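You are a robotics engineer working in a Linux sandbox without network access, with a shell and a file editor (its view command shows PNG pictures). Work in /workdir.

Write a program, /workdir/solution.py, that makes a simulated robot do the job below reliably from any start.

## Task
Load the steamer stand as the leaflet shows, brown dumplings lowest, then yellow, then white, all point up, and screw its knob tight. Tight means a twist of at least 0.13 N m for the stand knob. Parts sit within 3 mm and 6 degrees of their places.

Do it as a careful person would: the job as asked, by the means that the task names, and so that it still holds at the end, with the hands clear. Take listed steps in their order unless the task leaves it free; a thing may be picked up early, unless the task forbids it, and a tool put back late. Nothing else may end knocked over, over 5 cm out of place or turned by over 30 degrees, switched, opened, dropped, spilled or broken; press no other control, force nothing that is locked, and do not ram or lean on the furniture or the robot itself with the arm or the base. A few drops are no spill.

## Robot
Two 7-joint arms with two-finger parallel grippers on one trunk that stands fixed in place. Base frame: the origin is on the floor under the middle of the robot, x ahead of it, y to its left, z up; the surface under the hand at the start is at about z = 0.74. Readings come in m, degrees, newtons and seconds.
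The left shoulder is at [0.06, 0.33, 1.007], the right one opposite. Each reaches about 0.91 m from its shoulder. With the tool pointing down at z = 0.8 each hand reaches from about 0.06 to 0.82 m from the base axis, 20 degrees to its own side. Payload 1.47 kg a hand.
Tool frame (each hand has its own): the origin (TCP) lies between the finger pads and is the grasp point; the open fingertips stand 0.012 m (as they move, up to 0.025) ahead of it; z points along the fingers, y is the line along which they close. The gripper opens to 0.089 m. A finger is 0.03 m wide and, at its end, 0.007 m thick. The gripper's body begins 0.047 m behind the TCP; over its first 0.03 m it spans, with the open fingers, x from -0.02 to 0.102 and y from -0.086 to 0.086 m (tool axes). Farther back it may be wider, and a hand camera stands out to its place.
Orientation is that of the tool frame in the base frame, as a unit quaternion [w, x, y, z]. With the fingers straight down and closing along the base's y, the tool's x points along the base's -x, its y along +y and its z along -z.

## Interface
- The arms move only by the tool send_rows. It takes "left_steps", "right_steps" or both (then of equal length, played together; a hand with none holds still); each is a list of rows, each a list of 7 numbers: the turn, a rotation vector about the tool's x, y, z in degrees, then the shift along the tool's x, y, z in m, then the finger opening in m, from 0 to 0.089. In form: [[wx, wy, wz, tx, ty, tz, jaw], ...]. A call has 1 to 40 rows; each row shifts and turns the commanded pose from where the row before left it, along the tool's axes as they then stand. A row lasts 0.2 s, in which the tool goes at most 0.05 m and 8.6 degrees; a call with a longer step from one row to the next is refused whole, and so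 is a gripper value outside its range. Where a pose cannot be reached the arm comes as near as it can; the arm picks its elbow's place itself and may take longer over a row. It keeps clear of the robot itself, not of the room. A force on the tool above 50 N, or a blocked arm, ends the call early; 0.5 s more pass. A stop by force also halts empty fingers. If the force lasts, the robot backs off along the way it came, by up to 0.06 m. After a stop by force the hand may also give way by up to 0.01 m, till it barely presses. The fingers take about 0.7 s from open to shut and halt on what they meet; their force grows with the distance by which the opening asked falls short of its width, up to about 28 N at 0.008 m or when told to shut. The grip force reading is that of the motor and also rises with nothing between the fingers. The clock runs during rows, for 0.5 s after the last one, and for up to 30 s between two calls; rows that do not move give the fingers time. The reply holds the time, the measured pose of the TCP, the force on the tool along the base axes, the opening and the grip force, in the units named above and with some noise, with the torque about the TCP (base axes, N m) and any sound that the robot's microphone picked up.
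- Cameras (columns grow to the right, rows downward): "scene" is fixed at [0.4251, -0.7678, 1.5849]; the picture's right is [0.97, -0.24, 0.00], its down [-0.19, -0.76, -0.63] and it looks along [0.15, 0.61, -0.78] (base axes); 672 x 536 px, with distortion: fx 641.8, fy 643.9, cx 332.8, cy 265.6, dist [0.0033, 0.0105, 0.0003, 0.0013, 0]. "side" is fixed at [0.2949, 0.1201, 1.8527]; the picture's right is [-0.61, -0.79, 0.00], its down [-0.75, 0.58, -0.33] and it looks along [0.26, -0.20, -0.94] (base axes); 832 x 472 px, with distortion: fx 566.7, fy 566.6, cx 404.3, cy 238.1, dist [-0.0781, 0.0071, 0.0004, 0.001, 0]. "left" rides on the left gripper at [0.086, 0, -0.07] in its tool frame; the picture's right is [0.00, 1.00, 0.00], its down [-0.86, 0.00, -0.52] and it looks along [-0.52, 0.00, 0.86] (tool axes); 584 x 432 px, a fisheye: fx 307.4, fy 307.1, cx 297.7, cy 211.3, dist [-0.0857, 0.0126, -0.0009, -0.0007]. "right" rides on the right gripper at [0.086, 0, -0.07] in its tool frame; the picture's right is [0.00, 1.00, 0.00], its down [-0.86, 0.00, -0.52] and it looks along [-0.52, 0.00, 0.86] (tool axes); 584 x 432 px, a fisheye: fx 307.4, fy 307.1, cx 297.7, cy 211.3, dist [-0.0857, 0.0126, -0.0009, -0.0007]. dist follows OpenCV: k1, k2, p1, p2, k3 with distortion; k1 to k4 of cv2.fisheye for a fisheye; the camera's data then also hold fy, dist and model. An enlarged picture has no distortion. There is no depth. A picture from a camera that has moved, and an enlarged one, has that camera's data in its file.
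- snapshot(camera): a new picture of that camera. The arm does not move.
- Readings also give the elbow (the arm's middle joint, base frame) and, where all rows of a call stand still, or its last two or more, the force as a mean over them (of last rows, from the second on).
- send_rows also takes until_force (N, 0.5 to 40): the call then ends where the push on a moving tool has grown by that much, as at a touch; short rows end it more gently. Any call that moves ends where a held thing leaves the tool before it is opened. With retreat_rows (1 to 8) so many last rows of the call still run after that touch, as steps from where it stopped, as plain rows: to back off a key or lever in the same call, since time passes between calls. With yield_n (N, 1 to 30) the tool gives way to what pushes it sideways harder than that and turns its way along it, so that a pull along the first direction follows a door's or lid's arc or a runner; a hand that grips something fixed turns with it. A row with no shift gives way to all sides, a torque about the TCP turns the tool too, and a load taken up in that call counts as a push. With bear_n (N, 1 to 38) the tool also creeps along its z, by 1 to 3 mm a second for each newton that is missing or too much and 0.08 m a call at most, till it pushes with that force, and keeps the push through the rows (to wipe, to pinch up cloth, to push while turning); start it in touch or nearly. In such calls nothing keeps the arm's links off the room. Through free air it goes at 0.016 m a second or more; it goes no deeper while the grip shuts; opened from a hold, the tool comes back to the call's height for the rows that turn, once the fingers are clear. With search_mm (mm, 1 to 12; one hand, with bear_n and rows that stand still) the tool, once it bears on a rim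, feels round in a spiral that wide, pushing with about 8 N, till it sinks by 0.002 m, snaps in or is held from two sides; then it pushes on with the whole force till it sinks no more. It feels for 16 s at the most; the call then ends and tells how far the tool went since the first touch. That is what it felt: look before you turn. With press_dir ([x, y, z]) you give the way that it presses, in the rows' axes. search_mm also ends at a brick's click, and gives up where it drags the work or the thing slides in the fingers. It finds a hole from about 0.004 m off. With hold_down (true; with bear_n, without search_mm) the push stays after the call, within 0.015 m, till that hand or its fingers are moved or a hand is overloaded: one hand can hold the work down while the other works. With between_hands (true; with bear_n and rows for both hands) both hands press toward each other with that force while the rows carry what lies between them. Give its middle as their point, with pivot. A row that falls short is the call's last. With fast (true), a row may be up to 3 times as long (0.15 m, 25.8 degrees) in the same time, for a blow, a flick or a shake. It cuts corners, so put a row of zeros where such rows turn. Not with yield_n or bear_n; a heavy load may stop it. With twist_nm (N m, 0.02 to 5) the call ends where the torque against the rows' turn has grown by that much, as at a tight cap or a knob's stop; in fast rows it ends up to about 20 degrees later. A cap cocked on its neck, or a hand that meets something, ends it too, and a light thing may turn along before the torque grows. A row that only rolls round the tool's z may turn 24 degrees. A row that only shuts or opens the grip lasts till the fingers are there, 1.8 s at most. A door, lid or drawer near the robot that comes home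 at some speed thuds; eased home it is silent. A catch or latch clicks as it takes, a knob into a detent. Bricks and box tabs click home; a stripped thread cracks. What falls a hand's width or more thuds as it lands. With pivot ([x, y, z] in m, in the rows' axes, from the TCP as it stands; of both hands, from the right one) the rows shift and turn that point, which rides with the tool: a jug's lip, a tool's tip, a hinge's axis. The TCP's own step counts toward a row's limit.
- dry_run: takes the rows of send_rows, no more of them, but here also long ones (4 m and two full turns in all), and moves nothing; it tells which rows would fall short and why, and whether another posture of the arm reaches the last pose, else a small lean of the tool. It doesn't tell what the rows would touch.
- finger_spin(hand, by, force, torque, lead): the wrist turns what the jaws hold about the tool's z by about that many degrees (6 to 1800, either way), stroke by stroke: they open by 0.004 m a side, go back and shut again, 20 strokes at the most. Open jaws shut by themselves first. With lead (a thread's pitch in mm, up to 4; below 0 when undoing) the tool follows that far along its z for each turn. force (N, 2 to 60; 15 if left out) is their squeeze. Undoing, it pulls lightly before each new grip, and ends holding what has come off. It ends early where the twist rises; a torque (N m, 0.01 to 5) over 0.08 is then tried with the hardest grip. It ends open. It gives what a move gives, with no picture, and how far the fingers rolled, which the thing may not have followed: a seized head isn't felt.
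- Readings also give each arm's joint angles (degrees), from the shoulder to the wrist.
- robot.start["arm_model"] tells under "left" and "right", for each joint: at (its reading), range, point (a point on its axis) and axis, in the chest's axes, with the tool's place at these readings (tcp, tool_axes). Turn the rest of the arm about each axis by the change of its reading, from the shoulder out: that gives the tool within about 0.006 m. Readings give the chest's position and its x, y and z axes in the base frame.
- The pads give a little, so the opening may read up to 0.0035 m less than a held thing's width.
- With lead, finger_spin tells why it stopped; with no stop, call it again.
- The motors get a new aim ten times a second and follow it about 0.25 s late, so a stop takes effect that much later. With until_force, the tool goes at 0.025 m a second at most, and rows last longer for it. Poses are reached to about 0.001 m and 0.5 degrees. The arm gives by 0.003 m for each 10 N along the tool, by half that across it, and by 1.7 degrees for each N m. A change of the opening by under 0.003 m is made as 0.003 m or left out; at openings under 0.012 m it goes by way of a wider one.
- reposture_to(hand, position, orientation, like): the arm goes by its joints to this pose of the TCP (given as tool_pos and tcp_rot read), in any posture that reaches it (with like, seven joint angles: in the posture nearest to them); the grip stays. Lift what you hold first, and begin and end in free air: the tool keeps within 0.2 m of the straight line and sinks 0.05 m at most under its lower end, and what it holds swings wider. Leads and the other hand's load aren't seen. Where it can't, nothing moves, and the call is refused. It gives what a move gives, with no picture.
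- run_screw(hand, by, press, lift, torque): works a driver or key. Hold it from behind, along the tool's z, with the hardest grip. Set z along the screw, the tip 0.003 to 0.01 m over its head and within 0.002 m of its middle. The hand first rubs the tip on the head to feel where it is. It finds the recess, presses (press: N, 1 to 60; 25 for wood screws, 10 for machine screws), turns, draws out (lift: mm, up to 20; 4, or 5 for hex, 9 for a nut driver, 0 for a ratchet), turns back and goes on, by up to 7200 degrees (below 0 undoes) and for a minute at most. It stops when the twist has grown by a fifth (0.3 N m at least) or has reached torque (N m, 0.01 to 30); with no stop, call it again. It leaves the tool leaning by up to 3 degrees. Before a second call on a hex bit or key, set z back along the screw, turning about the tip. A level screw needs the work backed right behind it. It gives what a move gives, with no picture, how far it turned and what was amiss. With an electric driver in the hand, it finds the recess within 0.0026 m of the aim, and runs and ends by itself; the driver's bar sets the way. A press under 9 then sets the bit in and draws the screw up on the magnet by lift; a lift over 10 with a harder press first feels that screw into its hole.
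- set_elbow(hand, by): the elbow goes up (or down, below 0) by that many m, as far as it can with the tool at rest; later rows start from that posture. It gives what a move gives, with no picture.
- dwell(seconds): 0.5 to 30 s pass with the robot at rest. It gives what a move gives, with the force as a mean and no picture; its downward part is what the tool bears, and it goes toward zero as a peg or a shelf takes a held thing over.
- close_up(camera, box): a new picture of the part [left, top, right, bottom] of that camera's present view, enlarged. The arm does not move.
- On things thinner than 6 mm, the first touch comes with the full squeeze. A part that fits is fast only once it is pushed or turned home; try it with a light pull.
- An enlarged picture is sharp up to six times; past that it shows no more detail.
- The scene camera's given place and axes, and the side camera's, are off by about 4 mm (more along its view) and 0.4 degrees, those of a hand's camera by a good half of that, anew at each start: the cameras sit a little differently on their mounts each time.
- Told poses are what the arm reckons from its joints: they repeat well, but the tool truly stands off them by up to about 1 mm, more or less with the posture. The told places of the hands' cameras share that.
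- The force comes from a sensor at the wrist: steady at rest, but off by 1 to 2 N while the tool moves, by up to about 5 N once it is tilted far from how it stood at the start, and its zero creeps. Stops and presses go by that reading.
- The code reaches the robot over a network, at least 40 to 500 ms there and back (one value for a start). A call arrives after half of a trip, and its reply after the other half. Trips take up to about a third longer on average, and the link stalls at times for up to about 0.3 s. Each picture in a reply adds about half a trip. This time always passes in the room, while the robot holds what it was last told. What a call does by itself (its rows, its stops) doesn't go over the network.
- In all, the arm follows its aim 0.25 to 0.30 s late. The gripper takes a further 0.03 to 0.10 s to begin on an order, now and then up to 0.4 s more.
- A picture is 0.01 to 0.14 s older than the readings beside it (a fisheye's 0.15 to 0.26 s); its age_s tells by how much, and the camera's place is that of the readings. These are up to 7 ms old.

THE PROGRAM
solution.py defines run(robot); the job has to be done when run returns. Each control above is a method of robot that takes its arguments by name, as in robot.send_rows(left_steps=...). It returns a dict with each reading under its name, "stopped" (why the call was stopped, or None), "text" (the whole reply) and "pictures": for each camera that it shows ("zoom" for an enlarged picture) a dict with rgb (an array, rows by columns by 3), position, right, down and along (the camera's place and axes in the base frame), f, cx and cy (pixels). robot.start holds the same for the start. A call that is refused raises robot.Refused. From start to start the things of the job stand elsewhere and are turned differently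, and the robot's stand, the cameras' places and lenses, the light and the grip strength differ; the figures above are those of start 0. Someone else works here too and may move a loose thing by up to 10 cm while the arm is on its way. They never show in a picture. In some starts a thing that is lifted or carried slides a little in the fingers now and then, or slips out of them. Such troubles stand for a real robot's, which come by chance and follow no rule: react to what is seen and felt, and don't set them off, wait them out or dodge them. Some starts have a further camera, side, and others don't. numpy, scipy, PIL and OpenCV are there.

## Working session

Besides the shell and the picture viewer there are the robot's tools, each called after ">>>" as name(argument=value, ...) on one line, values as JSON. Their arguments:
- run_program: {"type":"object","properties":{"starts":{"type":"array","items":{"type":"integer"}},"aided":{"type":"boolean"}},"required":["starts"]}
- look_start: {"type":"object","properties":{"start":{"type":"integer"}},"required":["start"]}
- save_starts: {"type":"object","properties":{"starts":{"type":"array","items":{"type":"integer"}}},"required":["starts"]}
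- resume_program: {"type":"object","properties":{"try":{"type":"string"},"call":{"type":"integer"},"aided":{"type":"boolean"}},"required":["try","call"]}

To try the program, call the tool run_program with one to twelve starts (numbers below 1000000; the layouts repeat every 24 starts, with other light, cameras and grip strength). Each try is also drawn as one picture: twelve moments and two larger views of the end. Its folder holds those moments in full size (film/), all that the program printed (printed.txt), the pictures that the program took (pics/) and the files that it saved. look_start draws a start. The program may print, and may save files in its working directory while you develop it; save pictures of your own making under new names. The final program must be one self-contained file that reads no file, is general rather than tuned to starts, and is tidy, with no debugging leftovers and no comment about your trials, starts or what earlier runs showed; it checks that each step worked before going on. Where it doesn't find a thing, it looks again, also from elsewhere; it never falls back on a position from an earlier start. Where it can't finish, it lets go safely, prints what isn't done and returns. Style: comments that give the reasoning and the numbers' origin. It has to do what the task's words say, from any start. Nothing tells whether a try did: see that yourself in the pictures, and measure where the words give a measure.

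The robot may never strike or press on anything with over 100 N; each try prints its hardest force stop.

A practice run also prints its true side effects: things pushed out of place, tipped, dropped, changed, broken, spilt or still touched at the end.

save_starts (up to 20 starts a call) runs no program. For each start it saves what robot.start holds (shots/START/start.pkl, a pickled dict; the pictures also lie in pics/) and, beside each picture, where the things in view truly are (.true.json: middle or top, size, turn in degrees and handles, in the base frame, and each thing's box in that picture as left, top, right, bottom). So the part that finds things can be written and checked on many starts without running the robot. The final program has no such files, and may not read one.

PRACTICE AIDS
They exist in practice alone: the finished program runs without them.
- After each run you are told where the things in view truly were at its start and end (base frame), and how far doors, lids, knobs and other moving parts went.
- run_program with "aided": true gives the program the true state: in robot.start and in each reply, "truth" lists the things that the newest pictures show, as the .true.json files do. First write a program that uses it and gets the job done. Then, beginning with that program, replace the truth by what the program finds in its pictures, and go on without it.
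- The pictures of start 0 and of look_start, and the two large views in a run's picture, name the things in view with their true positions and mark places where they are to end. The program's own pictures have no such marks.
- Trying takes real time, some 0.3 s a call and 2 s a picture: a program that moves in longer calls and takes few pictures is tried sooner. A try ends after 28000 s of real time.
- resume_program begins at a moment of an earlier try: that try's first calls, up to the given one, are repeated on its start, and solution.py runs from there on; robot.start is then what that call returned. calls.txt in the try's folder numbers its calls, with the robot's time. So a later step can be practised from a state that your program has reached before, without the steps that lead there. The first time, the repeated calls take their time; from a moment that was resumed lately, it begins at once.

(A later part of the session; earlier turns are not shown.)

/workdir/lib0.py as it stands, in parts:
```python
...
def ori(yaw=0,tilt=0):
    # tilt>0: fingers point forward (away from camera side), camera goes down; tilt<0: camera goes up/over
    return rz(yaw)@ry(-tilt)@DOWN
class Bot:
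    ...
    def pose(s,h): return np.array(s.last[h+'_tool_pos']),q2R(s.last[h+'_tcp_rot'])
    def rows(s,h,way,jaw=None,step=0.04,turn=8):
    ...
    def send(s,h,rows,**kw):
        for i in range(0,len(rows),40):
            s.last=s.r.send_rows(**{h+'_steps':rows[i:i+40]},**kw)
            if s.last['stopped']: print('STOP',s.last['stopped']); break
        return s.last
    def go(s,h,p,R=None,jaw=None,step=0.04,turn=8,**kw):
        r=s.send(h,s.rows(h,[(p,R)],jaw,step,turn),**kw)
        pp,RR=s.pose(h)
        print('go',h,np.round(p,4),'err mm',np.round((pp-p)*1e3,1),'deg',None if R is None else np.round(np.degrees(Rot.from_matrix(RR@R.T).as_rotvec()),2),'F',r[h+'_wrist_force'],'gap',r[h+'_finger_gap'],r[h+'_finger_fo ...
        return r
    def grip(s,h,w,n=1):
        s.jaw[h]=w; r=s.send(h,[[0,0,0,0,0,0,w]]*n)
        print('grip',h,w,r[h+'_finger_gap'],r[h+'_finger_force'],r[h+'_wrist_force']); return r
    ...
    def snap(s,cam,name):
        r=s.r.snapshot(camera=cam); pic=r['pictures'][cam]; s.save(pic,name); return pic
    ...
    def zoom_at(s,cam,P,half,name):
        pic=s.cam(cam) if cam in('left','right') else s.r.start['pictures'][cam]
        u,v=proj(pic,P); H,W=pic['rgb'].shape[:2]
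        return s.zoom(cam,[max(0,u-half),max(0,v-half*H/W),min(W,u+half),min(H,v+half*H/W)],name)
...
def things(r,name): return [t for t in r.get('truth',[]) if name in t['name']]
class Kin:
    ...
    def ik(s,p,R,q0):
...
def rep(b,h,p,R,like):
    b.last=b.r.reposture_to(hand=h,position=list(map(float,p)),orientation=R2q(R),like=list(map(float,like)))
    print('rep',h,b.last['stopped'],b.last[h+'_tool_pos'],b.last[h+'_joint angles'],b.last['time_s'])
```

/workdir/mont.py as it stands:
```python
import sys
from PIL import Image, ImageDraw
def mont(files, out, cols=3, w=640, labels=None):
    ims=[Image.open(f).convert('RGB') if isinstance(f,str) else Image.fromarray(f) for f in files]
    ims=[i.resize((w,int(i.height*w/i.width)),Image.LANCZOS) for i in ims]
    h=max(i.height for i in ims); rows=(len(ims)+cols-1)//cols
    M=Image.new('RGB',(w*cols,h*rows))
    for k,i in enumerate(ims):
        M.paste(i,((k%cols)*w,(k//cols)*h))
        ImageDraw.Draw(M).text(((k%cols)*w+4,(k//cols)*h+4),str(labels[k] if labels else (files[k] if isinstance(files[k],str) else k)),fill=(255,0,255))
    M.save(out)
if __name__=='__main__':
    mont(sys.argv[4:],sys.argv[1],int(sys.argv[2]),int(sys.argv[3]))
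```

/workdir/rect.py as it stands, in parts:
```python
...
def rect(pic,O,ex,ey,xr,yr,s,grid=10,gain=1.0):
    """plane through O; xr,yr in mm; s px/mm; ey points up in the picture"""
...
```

View /workdir/m1.png

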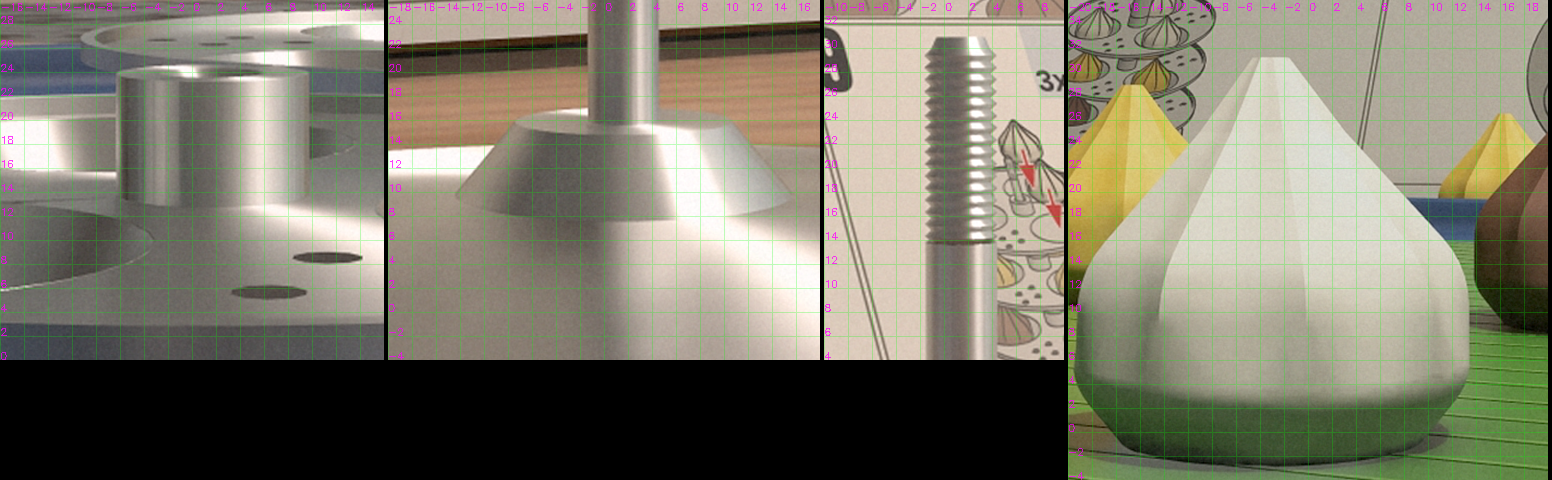

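View /workdir/m2.png

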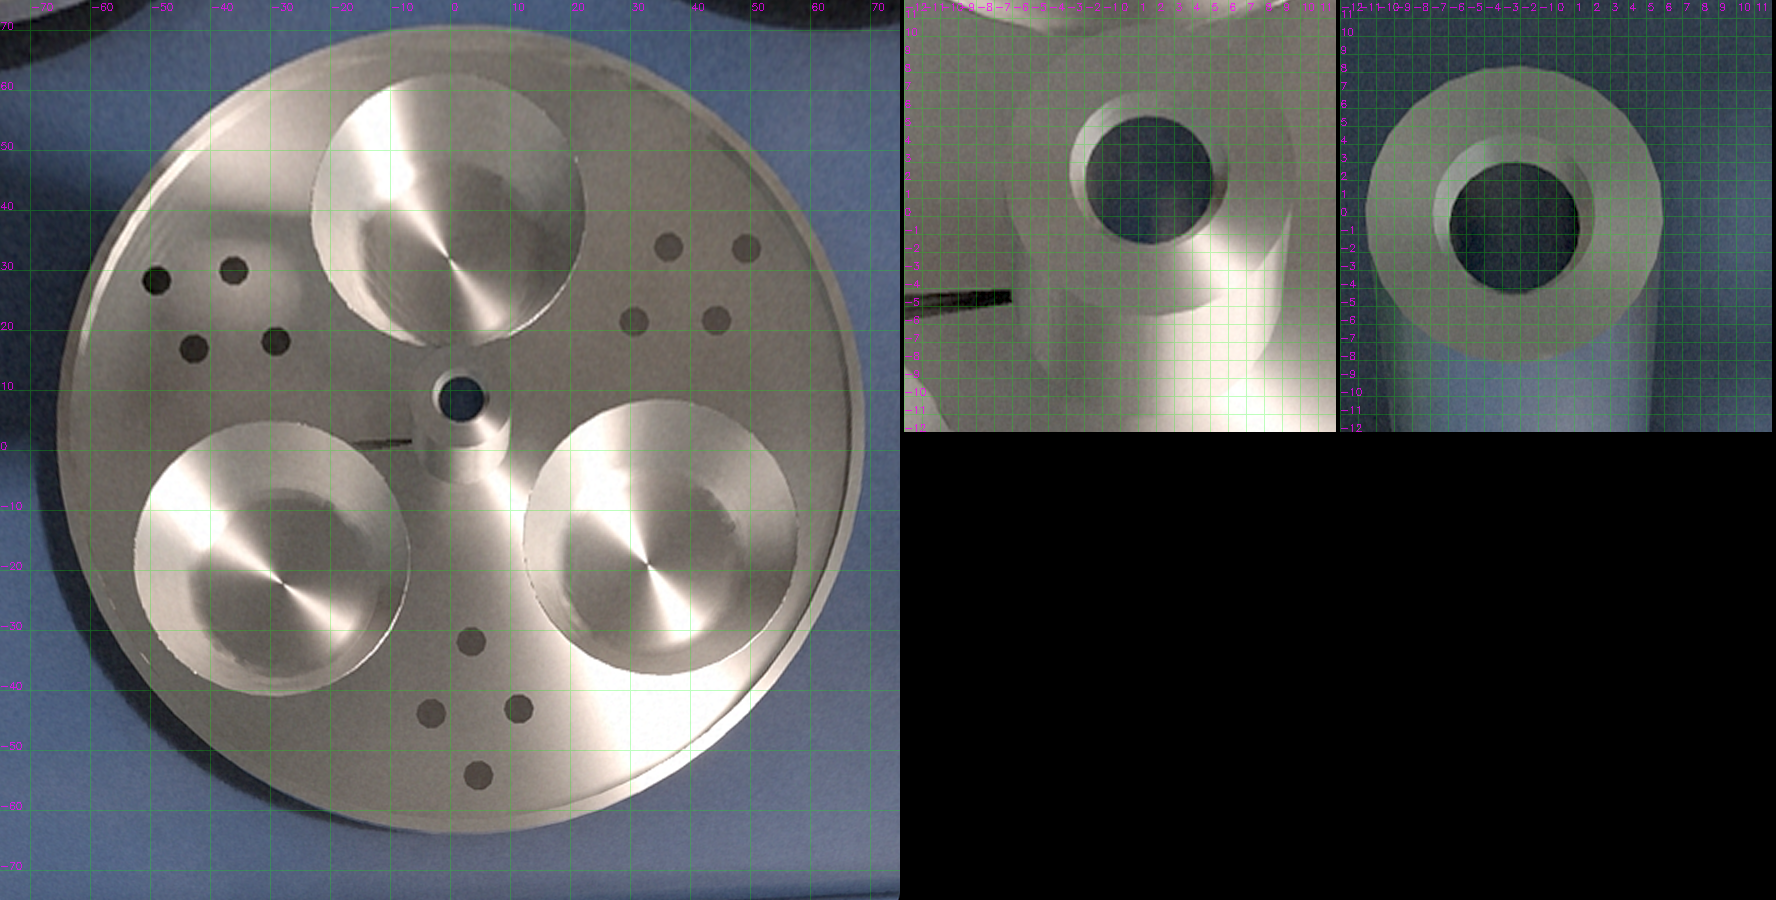

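```bash
cd /workdir
cat >> lib0.py <<'EOF'
def top(psi,th=45): return ori(psi+180,-th)
def ztip(g): return 0.012-0.04204+np.sqrt(.055**2-((g-.018)/2)**2)
def tcp_for(P,R,g,c=0.0):
    "P: point on the part's axis at the level of the pad's low corner; c: corner ahead of axis"
    f=R[:,2].copy(); f[2]=0; f/=np.linalg.norm(f)
    return np.asarray(P)+c*f-R@np.array([-0.015,0,ztip(g)])
EOF
cat > exp/e4.py <<'EOF'
def run(robot):
    b=Bot(robot); T=robot.start
    st=np.array(things(T,'stand')[0]['centre']); st[2]=0.74
    KL=Kin(T,'left'); KR=Kin(T,'right'); U=np.array([0,0,1.])
    R=top(0); p=np.array([0.55,-0.33,0.95]); rep(b,'right',p,R,KR.ik(p,R,[0,10,0,130,0,-10,0]))
    R=top(-30); p=np.array([0.55,0.2,1.0]); rep(b,'left',p,R,KL.ik(p,R,[0,10,0,130,0,-10,0]))
    b.snap('left','c0'); b.snap('right','c1')
    tip=st+0.159*U
    hov=tcp_for(tip+0.018*U,R,0.016)
    b.go('left',hov+0.03*U,R,jaw=0.04); b.go('left',hov,R)
    b.zoom_at('left',tip,48,'c2'); b.snap('left','c3')
    b.go('left',hov+0.03*U,R)
    R1=top(-15); P=np.array([0.534,0.206,0.758]); p=tcp_for(P,R1,0.016)
    b.go('left',p+0.17*U,R1);b.go('left',p+0.03*U,R1); b.zoom_at('left',P,140,'c4'); 
    b.go('left',p,R1,step=0.01,until_force=4)
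    b.grip('left',0.0); b.zoom_at('left',P,160,'c5')
    b.go('left',p+0.05*U,R1,step=0.02); b.go('left',p+0.19*U,R1)
    print(robot.dwell(seconds=1)['text'])
    b.go('left',hov+0.02*U,R); b.go('left',hov,R,step=0.005)
    b.zoom_at('left',tip,160,'c6'); b.zoom_at('left',tip,48,'c7')
    b.zoom_at('side',tip,70,'c8')
    r=b.go('left',hov-0.025*U,R,step=0.003,until_force=4); print(r['text'])
    b.zoom_at('left',tip,48,'c9')
    if not r['stopped']:
        r=b.go('left',hov-0.155*U,R,step=0.005,until_force=4); print(r['text'])
        b.zoom_at('side',st+0.08*U,70,'c10'); b.zoom_at('scene',st+0.08*U,100,'c11'); b.snap('left','c12')
        b.grip('left',0.03); p,_=b.pose('left')
        b.go('left',p-0.03*R[:,2]+0.01*U,R); b.go('left',p-0.06*R[:,2]+0.15*U,R)
        print(things(robot.snapshot(camera='side'),'steamer'))
    b.go('left',[0.5,0.3,1.0],top(0))
    D=[t for t in things(T,'dumpling') if t['centre'][0]<0.8]
    for t,g in zip(D,[0.033,0.032,0.031,0.030,0.029,0.028,0.026]):
        R=top(5); P=np.array(t['centre']); P[2]=t['foot_top_z'][0]+0.004; p=tcp_for(P,R,0.032)
        print(t['name'],t['centre'],t['yaw'])
        b.go('right',p+0.06*U,R,jaw=0.046); b.go('right',p+0.01*U,R); b.go('right',p,R,step=0.005)
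        b.grip('right',0.037); b.grip('right',g); b.grip('right',g,3)
        b.go('right',p+0.02*U,R,step=0.005); b.zoom_at('right',P+0.03*U,70,'d%d'%(g*1e3))
        print([x for x in things(b.r.snapshot(camera='side'),'dumpling') if np.linalg.norm(np.array(x['centre'])-t['centre'])<0.035])
        b.go('right',p,R,step=0.005); b.grip('right',0.046); b.go('right',p+0.06*U,R)
EOF
cat lib0.py exp/e4.py > solution.py
```

```text
(no output)
```

>>> run_program(starts=[0], aided=true)

```text
start 0: the program ran to its end; ended at 160 s after 118 calls; force stops 0; side effects: none; picture: runs/006_start0/film.png
truly, at the start (base frame, m): steamer stand middle [0.645, -0.067, 0.819], turned -99.0 degrees; steamer plate middle [0.534, 0.206, 0.755], turned -87.0 degrees; brown dumpling middle [0.496, -0.224, 0.759], turned 87.0 degrees; brown dumpling middle [0.577, -0.298, 0.759], turned 127.0 degrees; brown dumpling middle [0.863, -0.427, 0.755], turned 159.0 degrees; spacer sleeve middle [0.465, -0.446, 0.755], turned 87.0 degrees; steamer plate middle [0.668, 0.293, 0.755], turned -87.0 degrees; yellow dumpling middle [0.581, -0.228, 0.759], turned 96.0 degrees; yellow dumpling middle [0.752, -0.227, 0.755], turned 174.0 degrees; yellow dumpling middle [0.489, -0.364, 0.759], turned 176.0 degrees; spacer sleeve middle [0.531, -0.449, 0.755], turned 87.0 degrees; steamer plate middle [0.676, 0.133, 0.755], turned -87.0 degrees; white dumpling middle [0.65, -0.303, 0.759], turned -157.0 degrees; white dumpling middle [0.492, -0.294, 0.759], turned 145.0 degrees; white dumpling middle [0.574, -0.368, 0.759], turned -175.0 degrees; spacer sleeve middle [0.597, -0.452, 0.755], turned 87.0 degrees
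truly, at the end (base frame, m): steamer stand middle [0.646, -0.067, 0.82], turned -99.0 degrees; steamer plate middle [0.646, -0.067, 0.765], turned -102.0 degrees; brown dumpling middle [0.496, -0.224, 0.759], turned 87.0 degrees; brown dumpling middle [0.578, -0.298, 0.759], turned 127.0 degrees; brown dumpling middle [0.863, -0.427, 0.755], turned 159.0 degrees; spacer sleeve middle [0.465, -0.446, 0.755], turned 87.0 degrees; steamer plate middle [0.668, 0.293, 0.755], turned -87.0 degrees; yellow dumpling middle [0.581, -0.228, 0.759], turned 96.0 degrees; yellow dumpling middle [0.753, -0.228, 0.755], turned 174.0 degrees; yellow dumpling middle [0.489, -0.365, 0.759], turned 176.0 degrees; spacer sleeve middle [0.531, -0.449, 0.755], turned 87.0 degrees; steamer plate middle [0.676, 0.133, 0.755], turned -87.0 degrees; white dumpling middle [0.652, -0.303, 0.759], turned -158.0 degrees; white dumpling middle [0.493, -0.294, 0.759], turned 145.0 degrees; white dumpling middle [0.574, -0.368, 0.759], turned -175.0 degrees; spacer sleeve middle [0.597, -0.452, 0.755], turned 87.0 degrees
  0.04 -0.02] F [-0.7, 0.7, -0.8] gap 0.0464 0.0 q [-20.7, 36.5, 28.2, 133.1, 18.2, -33.4, -28.6] []
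go right [ 0.6433 -0.3036  0.7759] err mm [-0.3 -0.8 -0.5] deg [-0.06  0.03 -0.06] F [-0.6, 0.6, -0.6] gap 0.0464 0.0 q [-20.6, 38.5, 27.8, 132.6, 17.3, -34.7, -28.6] []
grip right 0.037 0.0372 0.1 [-0.4, 0.7, -0.6]
grip right 0.028 0.0293 2.9 [-0.7, 0.6, -0.5]
grip right 0.028 0.0296 2.1 [-0.9, 0.5, -0.5]
go right [ 0.6433 -0.3036  0.7959] err mm [-0.2 -0.3 -0. ] deg [-0.06  0.03 -0.06] F [-0.7, 0.5, -1.0] gap 0.0293 2.8 q [-20.7, 34.5, 28.1, 133.7, 18.5, -32.0, -28.2] []
[{'name': 'white dumpling', 'centre': [0.651, -0.304, 0.78], 'size': [0.032, 0.032, 0.031], 'yaw': -158.0, 'tilt': 0, 'foot_top_z': [0.765, 0.796]}]
go right [ 0.6433 -0.3036  0.7759] err mm [ 1.   0.3 -0.5] deg [-0.06  0.03 -0.06] F [-0.6, 0.7, -1.0] gap 0.0293 1.9 q [-20.0, 38.5, 27.3, 132.3, 17.3, -34.5, -28.3] []
grip right 0.046 0.046 0.1 [-0.4, 0.7, -0.3]
go right [ 0.6433 -0.3036  0.8359] err mm [-1.3  0.8 -0. ] deg [-0.15  0.13  0.15] F [-0.8, 0.5, -0.8] gap 0.046 0.1 q [-20.8, 26.5, 28.4, 135.5, 19.9, -26.2, -26.8] []
white dumpling [0.492, -0.294, 0.759] 145.0
go right [ 0.4853 -0.2946  0.8359] err mm [ 1.1 -0.1 -0.6] deg [ 0.2  -0.21 -0.08] F [-0.6, 0.4, -0.9] gap 0.046 0.1 q [-32.4, 10.1, 39.4, 166.9, 8.5, -40.5, -9.8] []
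go right [ 0.4853 -0.2946  0.7859] err mm [0.  0.2 0.4] deg [ 0.2  -0.21 -0.08] F [-0.4, 0.5, -0.6] gap 0.046 0.0 q [-29.2, 28.4, 36.6, 163.4, 13.3, -53.8, -20.3] []
go right [ 0.4853 -0.2946  0.7759] err mm [-0.2 -0.8  0.1] deg [-0.32  0.02 -0.04] F [-0.6, 0.6, -0.4] gap 0.046 0.1 q [-27.9, 31.4, 35.1, 162.4, 13.5, -55.9, -21.7] []
grip right 0.037 0.0372 0.0 [-0.6, 0.8, -0.5]
grip right 0.026 0.0281 4.3 [-0.7, 0.7, -0.1]
grip right 0.026 0.0281 4.0 [-0.7, 0.6, -0.1]
go right [ 0.4853 -0.2946  0.7959] err mm [ 0.7  0.2 -0.2] deg [-0.23  0.39  0.  ] F [-0.6, 0.6, -0.8] gap 0.0281 3.9 q [-29.6, 24.4, 37.6, 164.0, 14.0, -50.2, -19.2] []
[{'name': 'white dumpling', 'centre': [0.493, -0.294, 0.779], 'size': [0.032, 0.032, 0.031], 'yaw': 145.0, 'tilt': 1, 'foot_top_z': [0.763, 0.795]}]
go right [ 0.4853 -0.2946  0.7759] err mm [-0.6  0.8  0.5] deg [ 0.2  -0.21 -0.08] F [-0.7, 0.6, -1.0] gap 0.0281 4.4 q [-27.9, 31.4, 34.9, 162.5, 12.7, -55.9, -21.0] []
grip right 0.046 0.0456 0.0 [-0.7, 0.7, -0.6]
go right [ 0.4853 -0.2946  0.8359] err mm [-0.1 -0.6  0.2] deg [ 0.09 -0.07 -0.13] F [-0.6, 0.3, -0.5] gap 0.0456 0.0 q [-35.1, 10.0, 42.0, 167.2, 8.9, -40.3, -10.3] []
```

```bash
cd /workdir/runs/006_start0; grep -v "^right_\|^chest\|elbow" printed.txt | head -60 | cut -c1-220; grep -A5 "^grip right 0.037" printed.txt | grep -v "^go\|0.037 " | cut -c1-170; python3 ../../mont.py /workdir/m1.png 4 480 c0.png c2.png c4.png c5.png c6.png c7.png c9.png c10.png c11.png d30.png d28.png d26.png
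```

```text
rep right None [0.5499, -0.3302, 0.9504] [-0.8, -10.3, 0.0, 154.7, -3.3, -9.4, 2.6] 3.9
rep left None [0.5499, 0.2003, 0.9998] [-107.6, 26.9, 116.1, 144.6, -38.0, 7.5, 7.8] 8.2
go left [ 0.6389 -0.0635  0.9752] err mm [1.1 0.9 0.4] deg [-0.01 -0.27  0.17] F [0.6, 0.7, -0.1] gap 0.0403 0.0 q [8.0, 25.6, 26.3, 103.4, -51.8, 12.1, 44.8] []
go left [ 0.6389 -0.0635  0.9452] err mm [ 0.5 -1.7  1.6] deg [ 0.02  0.16 -0.26] F [0.6, 0.7, -0.2] gap 0.0403 0.1 q [11.4, 28.0, 21.9, 103.3, -56.4, 9.1, 49.5] []
go left [ 0.6389 -0.0635  0.9752] err mm [-0.6  1.4 -1.3] deg [0.08 0.23 0.29] F [0.5, 0.6, -0.3] gap 0.0403 0.1 q [8.1, 25.4, 26.3, 103.7, -50.9, 12.2, 44.3] []
go left [0.5272 0.2078 0.9562] err mm [-0.2 -0.9 -0.2] deg [-0.22 -0.18 -0.14] F [0.9, 0.9, 0.4] gap 0.0403 0.0 q [14.7, -11.4, -9.6, 152.5, -45.1, -8.3, 36.6] []
go left [0.5272 0.2078 0.8162] err mm [ 0.6 -0.3 -0.1] deg [-0.14 -0.04  0.02] F [0.6, 0.9, 0.0] gap 0.0403 0.0 q [-17.6, 22.2, 36.4, 155.0, 15.9, -40.2, -20.2] []
go left [0.5272 0.2078 0.7862] err mm [-0.1  0.3  0.1] deg [-0.14 -0.04  0.02] F [0.7, 0.6, -0.1] gap 0.0403 0.1 q [-15.2, 30.1, 33.5, 153.2, 15.2, -46.1, -22.3] []
grip left 0.0 0.0156 28.1 [0.5, 0.6, -0.2]
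go left [0.5272 0.2078 0.8362] err mm [-0.2  0.1 -0. ] deg [-0.13  0.06  0.01] F [0.7, 0.6, -1.0] gap 0.0156 28.1 q [-19.0, 16.3, 37.6, 156.2, 14.8, -35.8, -17.3] []
go left [0.5272 0.2078 0.9762] err mm [ 0.3 -0.4 -0.1] deg [0.35 0.15 0.09] F [0.4, 0.8, -0.8] gap 0.0156 28.0 q [27.8, -15.6, -21.0, 151.3, -43.3, -1.5, 34.0] []
time_s: 29.4
left_tool_pos: [0.5279, 0.2072, 0.9762]
left_tcp_rot: [0.047, 0.917, -0.122, 0.378]
left_wrist_force: [0.8, 0.7, -0.8]
left_mean force: [0.69, 0.76, -0.97]
left_wrist_torque: [-0.07, 0.1, -0.09]
left_finger_gap: 0.0156
left_finger_force: 27.4
left_joint angles: [28.1, -15.5, -21.2, 151.2, -43.1, -1.5, 33.7]
go left [ 0.6389 -0.0635  0.9652] err mm [-0.7 -0.2  0.9] deg [-0.49 -0.19 -0.17] F [0.6, 0.8, -1.3] gap 0.0156 28.3 q [31.9, 23.3, 0.5, 107.6, -23.0, 4.0, 24.5] []
go left [ 0.6389 -0.0635  0.9452] err mm [ 0.1 -0.1  0.4] deg [ 0.2   0.15 -0.05] F [0.6, 0.8, -1.0] gap 0.0156 28.1 q [33.6, 25.3, -1.6, 107.7, -24.0, 2.4, 25.8] []
go left [ 0.6389 -0.0635  0.9202] err mm [ 0.4 -0.2  0.5] deg [ 0.2  -0.   -0.17] F [0.4, 0.7, -0.6] gap 0.0156 27.6 q [36.1, 28.1, -5.0, 108.2, -25.0, -1.2, 27.7] []
time_s: 38.1
left_tool_pos: [0.6393, -0.0637, 0.9207]
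left_tcp_rot: [0.098, 0.892, -0.241, 0.369]
left_wrist_force: [0.4, 0.7, -0.6]
left_wrist_torque: [-0.06, 0.07, -0.08]
left_finger_gap: 0.0156
left_finger_force: 27.6
left_joint angles: [36.1, 28.1, -5.0, 108.2, -25.0, -1.2, 27.7]
left joints allow a turn about the tool's z of: [240.0, -220.0]
STOP stopped in row 27 (left hand): the force on the tool changed by as much as was asked; the commanded pose now lies on the row's line, as far along as the tool got
go left [ 0.6389 -0.0635  0.7902] err mm [0.8 0.3 5.9] deg [ 0.18 -0.06  0.47] F [0.8, 0.8, -0.1] gap 0.0156 28.1 q [46.1, 45.2, -17.3, 106.4, -20.5, -16.4, 31.1] []
time_s: 44.9
left_tool_pos: [0.6397, -0.0632, 0.7961]
left_tcp_rot: [0.096, 0.893, -0.236, 0.37]
left_wrist_force: [0.8, 0.8, -0.1]
left_wrist_torque: [-0.11, 0.02, -0.09]
left_finger_gap: 0.0156
left_finger_force: 28.1
left_joint angles: [46.1, 45.2, -17.3, 106.4, -20.5, -16.4, 31.1]
left joints allow a turn about the tool's z of: [330.0, -320.0]
stopped in row 27 (left hand): the force on the tool changed by as much as was asked; the commanded pose now lies on the row's line, as far along as the tool got
grip left 0.03 0.03 0.2 [0.4, 0.7, -0.2]
go left [ 0.6211 -0.0526  0.8273] err mm [ 0.1 -0.1 -0.1] deg [-0.4   0.16 -0.17] F [0.6, 0.6, -0.3] gap 0.03 0.1 q [46.5, 37.9, -17.4, 113.2, -21.6, -16.2, 30.4] []
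go left [ 0.6028 -0.042   0.9885] err mm [-1.   0.8 -1.2] deg [ 0.23 -0.12 -0.01] F [0.6, 1.0, -0.6] gap 0.03 0.1 q [35.5, 14.0, -2.9, 116.9, -21.0, 4.5, 23.2] []
[{'name': 'steamer stand', 'centre': [0.646, -0.067, 0.82], 'size': [0.12, 0.12, 0.159], 'yaw': -99.0, 'tilt': 0, 'foot_top_z': [0.74, 0.899]}, {'name': 'steamer plate', 'centre': [0.646, -0.067, 0.765], 'size': [0.131, 
go left [0.5 0.3 1. ] err mm [-0.1 -0.6 -0.3] deg [-0.34 -0.18 -0.39] F [0.7, 0.6, -0.4] gap 0.03 0.1 q [21.8, -29.8, -24.5, 156.0, -54.5, 9.9, 45.8] []
brown dumpling [0.496, -0.224, 0.759] 87.0
go right [ 0.4893 -0.2246  0.8359] err mm [-0.7  0.6 -0.6] deg [ 0.06 -0.22 -0.02] F [-0.2, 0.8, -0.5] gap 0.0456 0.1 q [-5.2, 11.9, 31.6, 162.2, 30.0, -41.0, -13.0] []
go right [ 0.4893 -0.2246  0.7859] err mm [-0.2 -0.1  0.7] deg [ 0.18  0.3  -0.08] F [-0.6, 1.0, -0.4] gap 0.0456 0.1 q [-4.0, 26.6, 28.3, 159.1, 26.2, -52.0, -13.6] []
go right [ 0.4893 -0.2246  0.7759] err mm [ 0.1 -0.3 -0.7] deg [-0.42  0.02 -0.09] F [-0.3, 0.3, -0.5] gap 0.0456 0.0 q [-2.9, 30.2, 27.2, 158.0, 26.1, -54.8, -14.2] []
grip right 0.037 0.0369 0.0 [-0.5, 0.7, -1.1]
grip right 0.033 0.0327 0.0 [-0.4, 0.5, -0.7]
grip right 0.033 0.0327 0.0 [-0.3, 0.7, -0.7]
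go right [ 0.4893 -0.2246  0.7959] err mm [ 0.1 -0.5  0.1] deg [ 0.1  -0.22 -0.12] F [-0.5, 0.7, -0.8] gap 0.0327 0.1 q [-3.9, 24.2, 28.6, 159.8, 26.7, -50.8, -13.4] []
[{'name': 'brown dumpling', 'centre': [0.496, -0.224, 0.759], 'size': [0.032, 0.032, 0.031], 'yaw': 87.0, 'tilt': 0, 'foot_top_z': [0.744, 0.775]}]
go right [ 0.4893 -0.2246  0.7759] err mm [-0.1  0.4  1. ] deg [0.22 0.3  0.43] F [-0.4, 0.8, -0.5] gap 0.0327 0.0 q [-3.6, 29.3, 27.2, 158.4, 24.6, -53.8, -13.5] []
grip right 0.046 0.0456 0.0 [-0.5, 0.7, -0.5]
grip right 0.033 0.0327 0.0 [-0.4, 0.5, -0.7]
grip right 0.033 0.0327 0.0 [-0.3, 0.7, -0.7]
[{'name': 'brown dumpling', 'centre': [0.496, -0.224, 0.759], 'size': [0.032, 0.032, 0.031], 'yaw': 87.0, 'tilt': 0, 'foot_top_z': [0.744, 0.775]}]
--
grip right 0.032 0.0315 0.3 [-1.0, 0.7, -0.5]
grip right 0.032 0.0315 0.5 [-0.8, 0.8, -0.7]
[{'name': 'brown dumpling', 'centre': [0.577, -0.299, 0.759], 'size': [0.032, 0.032, 0.031], 'yaw': 127.0, 'tilt': 0, 'foot_top_z': [0.744, 0.775]}]
--
grip right 0.031 0.0312 0.3 [-0.8, 0.7, -0.2]
grip right 0.031 0.0312 0.6 [-0.6, 0.9, -0.3]
[{'name': 'yellow dumpling', 'centre': [0.581, -0.228, 0.778], 'size': [0.032, 0.032, 0.031], 'yaw': 96.0, 'tilt': 1, 'foot_top_z': [0.763, 0.794]}]
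--
grip right 0.03 0.0304 0.9 [-0.6, 0.7, -0.9]
grip right 0.03 0.0304 1.1 [-0.5, 0.7, -0.5]
[{'name': 'yellow dumpling', 'centre': [0.753, -0.227, 0.776], 'size': [0.032, 0.032, 0.031], 'yaw': 174.0, 'tilt': 1, 'foot_top_z': [0.761, 0.792]}]
--
grip right 0.029 0.0296 1.9 [-0.5, 0.8, -0.8]
grip right 0.029 0.0296 2.0 [-0.6, 0.7, -0.6]
[{'name': 'yellow dumpling', 'centre': [0.489, -0.365, 0.779], 'size': [0.032, 0.032, 0.031], 'yaw': 176.0, 'tilt': 0, 'foot_top_z': [0.763, 0.794]}]
--
grip right 0.028 0.0293 2.9 [-0.7, 0.6, -0.5]
grip right 0.028 0.0296 2.1 [-0.9, 0.5, -0.5]
[{'name': 'white dumpling', 'centre': [0.651, -0.304, 0.78], 'size': [0.032, 0.032, 0.031], 'yaw': -158.0, 'tilt': 0, 'foot_top_z': [0.765, 0.796]}]
--
grip right 0.026 0.0281 4.3 [-0.7, 0.7, -0.1]
grip right 0.026 0.0281 4.0 [-0.7, 0.6, -0.1]
[{'name': 'white dumpling', 'centre': [0.493, -0.294, 0.779], 'size': [0.032, 0.032, 0.031], 'yaw': 145.0, 'tilt': 1, 'foot_top_z': [0.763, 0.795]}]
```

View /workdir/m1.png

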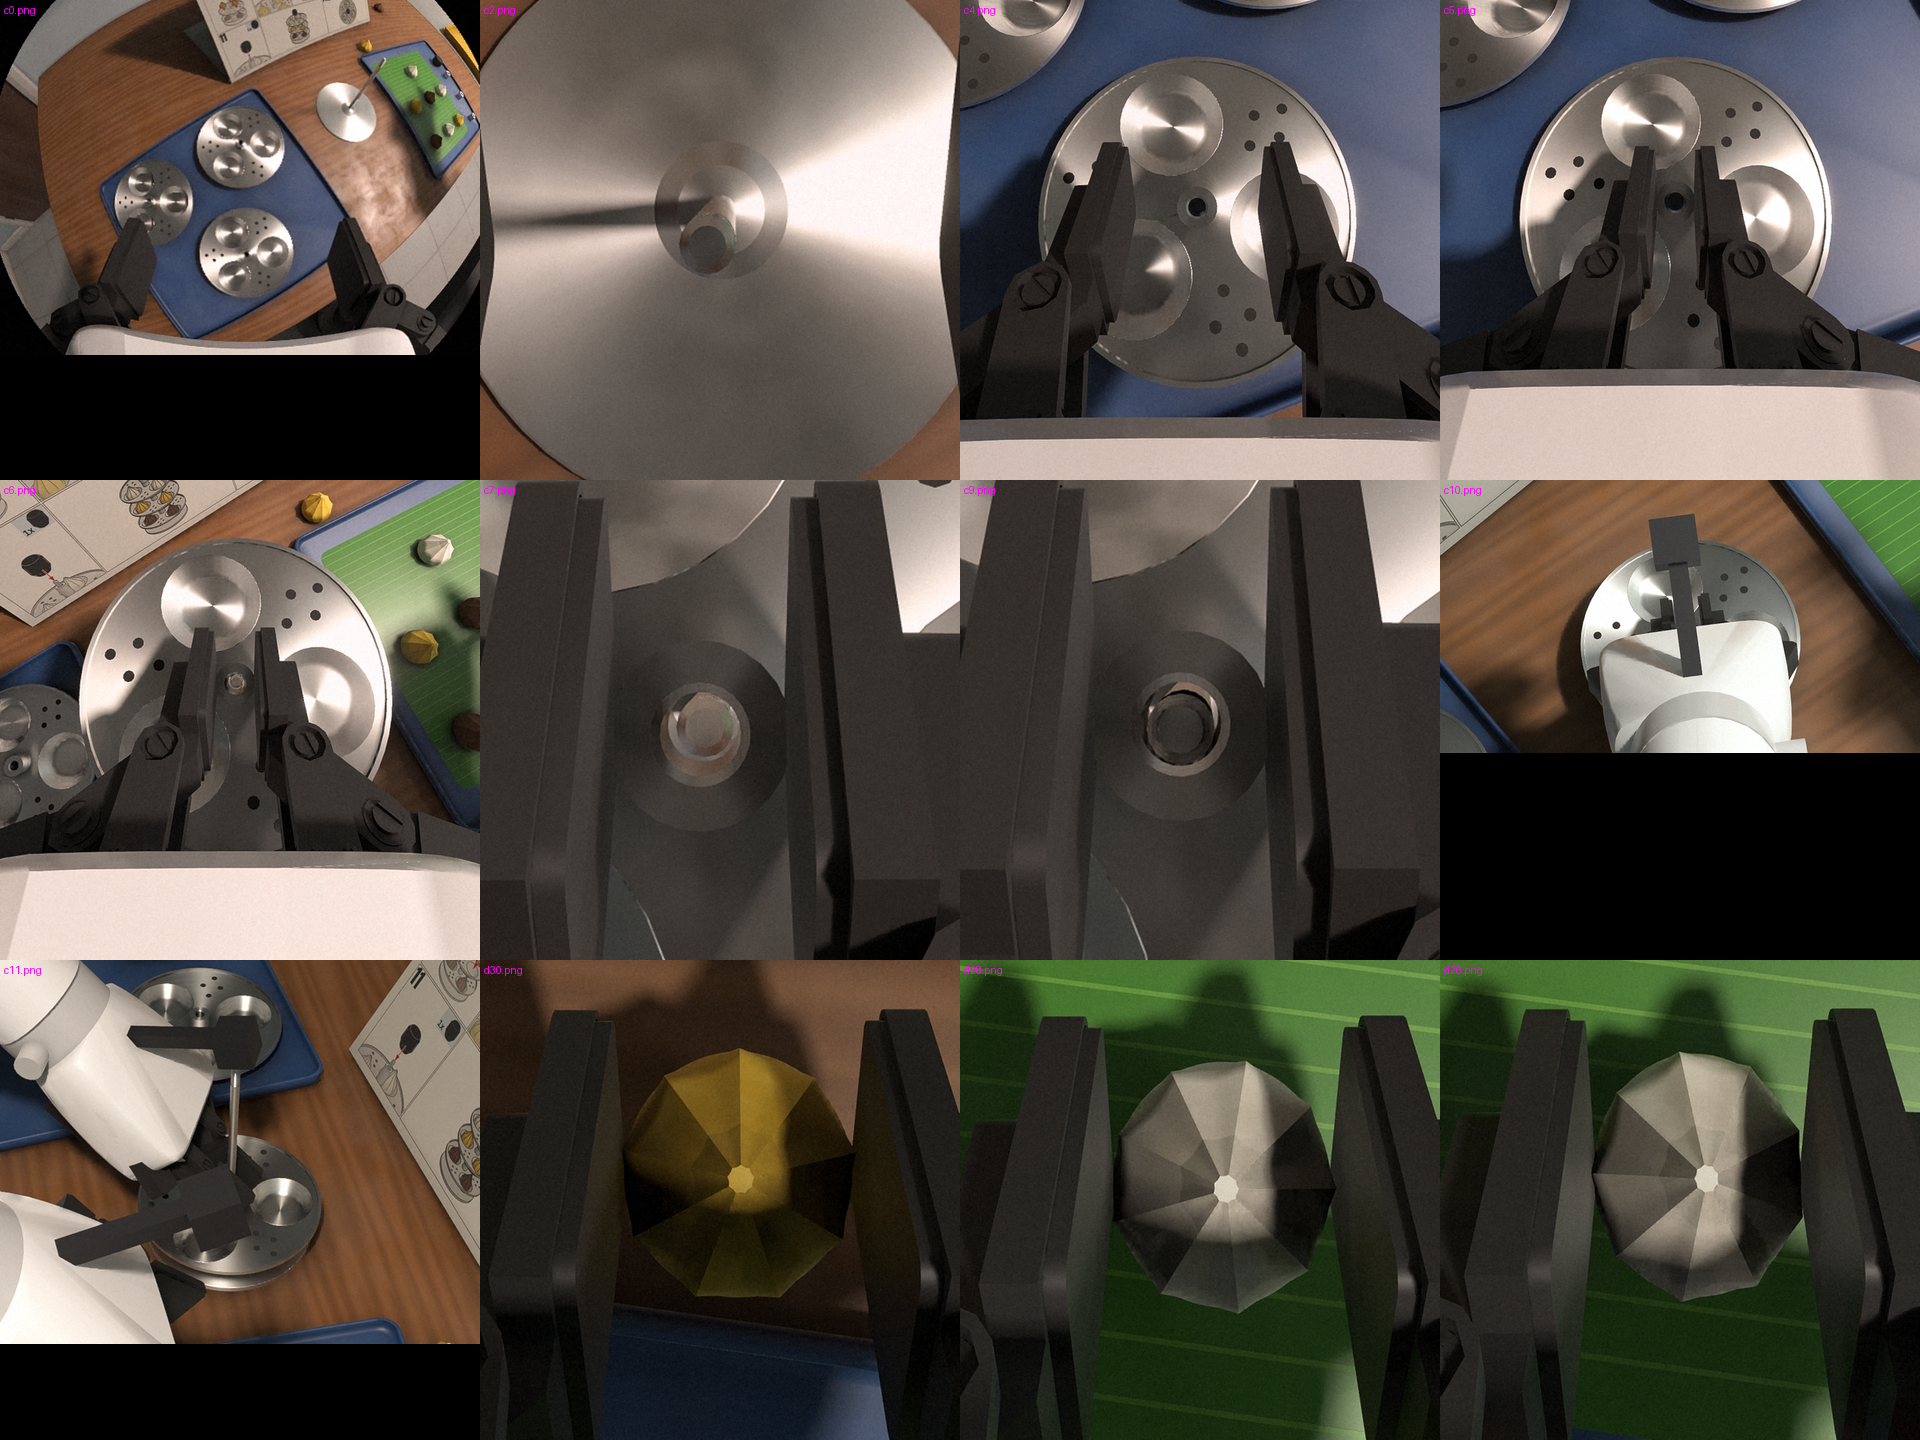

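```bash
cd /workdir
cat >> lib0.py <<'EOF'
U=np.array([0,0,1.])
def hdir(a): return np.array([np.cos(np.radians(a)),np.sin(np.radians(a)),0])
class Bot2(Bot):
    def __init__(s,robot):
        super().__init__(robot); s.cmd={h:Bot.pose(s,h) for h in('left','right')}
    def meas(s,h): return Bot.pose(s,h)
    def rows2(s,h,way,jaw,step,turn):
        s.pose=lambda h:s.cmd[h]; r=s.rows(h,way,jaw,step,turn); del s.pose; return r
    def go(s,h,p,R=None,jaw=None,step=0.04,turn=8,quiet=False,**kw):
        R=s.cmd[h][1] if R is None else R; p=np.array(p,float)
        r=s.send(h,s.rows2(h,[(p,R)],jaw,step,turn),**kw); pp,RR=s.meas(h)
        s.cmd[h]=(p,R)
        if r['stopped']: s.cmd[h]=(pp,R)
        if np.linalg.norm(pp-p)>0.004 and not r['stopped']: print('SHORT',r['text'][-400:]); s.cmd[h]=(pp,RR)
        if not quiet: print('go',h[0],np.round(p,4),'e',np.round((pp-p)*1e3,1),np.round(np.degrees(Rot.from_matrix(RR@R.T).as_rotvec()),1),'F',r[h+'_wrist_force'],'g',r[h+'_finger_gap'],r[h+'_finger_force'],'q',[int(x) for x in r[h+'_joint angles']])
        return r
    def fine(s,h,p,R=None,**kw):
        s.go(h,p,R,**kw)
        for i in range(3):
            e=p-s.meas(h)[0]
            if np.linalg.norm(e)<0.0003: break
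            s.go(h,s.cmd[h][0]+e,quiet=True); print('   fine',np.round((s.meas(h)[0]-p)*1e3,1))
    def rep(s,h,p,R,like):
        rep(s,h,p,R,like); s.cmd[h]=(np.array(p),R)
EOF
cat > exp/e5.py <<'EOF'
def run(robot):
    b=Bot2(robot); T=robot.start
    st=np.array(things(T,'stand')[0]['centre']); st[2]=0.74
    b.rep('right',[0.55,-0.33,1.0],top(0),[0,-10,0,150,0,-10,0])
    b.rep('left',[0.55,0.33,1.0],top(0),[0,-10,0,150,0,-10,0])
    b.snap('right','s0'); b.snap('left','s1')
    tip=st+0.159*U
    az=lambda P,y: np.degrees(np.arctan2(P[1]-y,P[0]-0.06))
    phR=az(st,-0.33); phL=az(st,0.33)
    near=phR+180
    plates=things(T,'plate'); sleeves=things(T,'sleeve')
    def thread(h,R,below,zseat,name):
        hov=tcp_for(tip+(below+0.005)*U,R,0.016)
        b.go(h,hov+0.02*U,R,quiet=True); b.fine(h,hov,R,step=0.01)
        b.zoom_at(h,tip,160,name+'_w'); b.zoom_at(h,tip,48,name+'_b')
        end=tcp_for(np.r_[st[:2],zseat+below],R,0.016)
        r=b.go(h,b.cmd[h][0]+(end[2]-0.004-hov[2])*U,R,step=0.005,until_force=3); print('seat err',b.meas(h)[0]-end)
        b.grip(h,0.026); p=b.cmd[h][0]
        b.go(h,p-0.03*R[:,2]+0.01*U,quiet=True); b.go(h,np.r_[(p-0.06*R[:,2])[:2],0.97],quiet=True)
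    for lv,col in enumerate(['brown','yellow','white']):
        t=plates[lv]; cup=t['yaw']+90
        d=(near-cup+60)%120-60
        R1=top(phL/2-d/2); R2=top(phL/2+d/2); print('plate',d)
        P=np.r_[t['centre'][:2],0.758]; p=tcp_for(P,R1,0.016)
        b.go('left',tcp_for(tip+0.018*U,R2,0.016)+0.02*U,R2,jaw=0.05,quiet=True);b.fine('left',tcp_for(tip+0.018*U,R2,0.016),R2); b.zoom_at('left',tip,48,f'tip{lv}')
        b.go('left',p+0.19*U,R1,quiet=True);b.go('left',p+0.07*U,R1,jaw=0.08); b.zoom_at('left',P,140,f'p{lv}')
        b.go('left',p+0.01*U,R1,jaw=0.03,quiet=True); b.fine('left',p,R1,step=0.01)
        b.grip('left',0.0); b.go('left',p+0.02*U,step=0.01,quiet=True); b.go('left',p+0.19*U,quiet=True)
        thread('left',R2,0.014,0.754+0.044*lv,f'p{lv}')
        b.go('left',[0.5,0.3,1.0],top(0),quiet=True)
        face=0.766+0.044*lv
        for i,(t,ca,ps) in enumerate(zip(things(T,col),[near+120,near-120,near],[phR+55,phR-55,phR])):
            if i<2: ca=phR+(-60 if i==0 else 60)
            P=np.array(t['centre']); P[2]=t['foot_top_z'][0]+0.004
            R=top(az(P,-0.33)+(25 if P[0]<0.55 else 0)); p=tcp_for(P,R,0.029,-0.002)
            b.go('right',np.r_[p[:2],0.95],R,jaw=0.06,quiet=True); b.go('right',p+0.045*U,R); b.zoom_at('right',P+0.01*U,110,f'd{lv}{i}_a')
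            b.go('right',p+0.005*U,R,jaw=0.044,quiet=True); b.fine('right',p,R,step=0.005)
            b.grip('right',0.027); b.go('right',p+0.02*U,step=0.01,quiet=True); b.go('right',np.r_[p[:2],0.95],quiet=True)
            R=top(ps); C=st+0.0375*hdir(ca); C[2]=face+0.001; p=tcp_for(C,R,0.029,-0.002)
            b.go('right',np.r_[p[:2],0.95],R); b.go('right',p+0.02*U,R,step=0.02,until_force=4); b.zoom_at('right',C,150,f'd{lv}{i}_h')
            b.fine('right',p,R,step=0.005,until_force=3)
            b.grip('right',0.036); b.go('right',p+0.035*U,step=0.02,quiet=True); b.zoom_at('right',C,150,f'd{lv}{i}_z')
            print('  ->',[(np.round((np.array(x['centre'])-C)*1e3,1),x['tilt']) for x in things(b.r.snapshot(camera='right'),col) if np.linalg.norm(np.array(x['centre'])-C)<0.035])
            b.go('right',np.r_[p[:2],0.95],quiet=True)
        t=sleeves[lv]; P=np.r_[t['centre'][:2],0.744+0.012]; R=top(45); p=tcp_for(P,R,0.016)
        b.go('right',tcp_for(tip+0.018*U,top(phR),0.016)+0.02*U,top(phR),jaw=0.05,quiet=True);b.fine('right',tcp_for(tip+0.018*U,top(phR),0.016)); b.zoom_at('right',tip,48,f'tipr{lv}'); b.zoom_at('right',np.r_[st[:2],face],100,f'full{lv}')
        b.go('right',np.r_[p[:2],0.95],R,jaw=0.05,quiet=True); b.go('right',p+0.03*U,R); b.zoom_at('right',P+0.01*U,60,f'sl{lv}')
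        b.go('right',p+0.005*U,R,jaw=0.03,quiet=True); b.fine('right',p,R,step=0.005)
        b.grip('right',0.0); b.go('right',p+0.02*U,step=0.01,quiet=True); b.go('right',np.r_[p[:2],0.96],quiet=True)
        thread('right',top(phR),0.012,0.776+0.044*lv,f'sl{lv}')
        b.go('right',[0.5,-0.3,1.0],top(0),quiet=True)
    b.go('right',tcp_for([0.645,-0.445,0.80],top(0),0.03),top(0),jaw=0.07); b.zoom_at('right',[0.645,-0.445,0.765],110,'knob')
EOF
cat lib0.py exp/e5.py > solution.py
```

```text
(no output)
```

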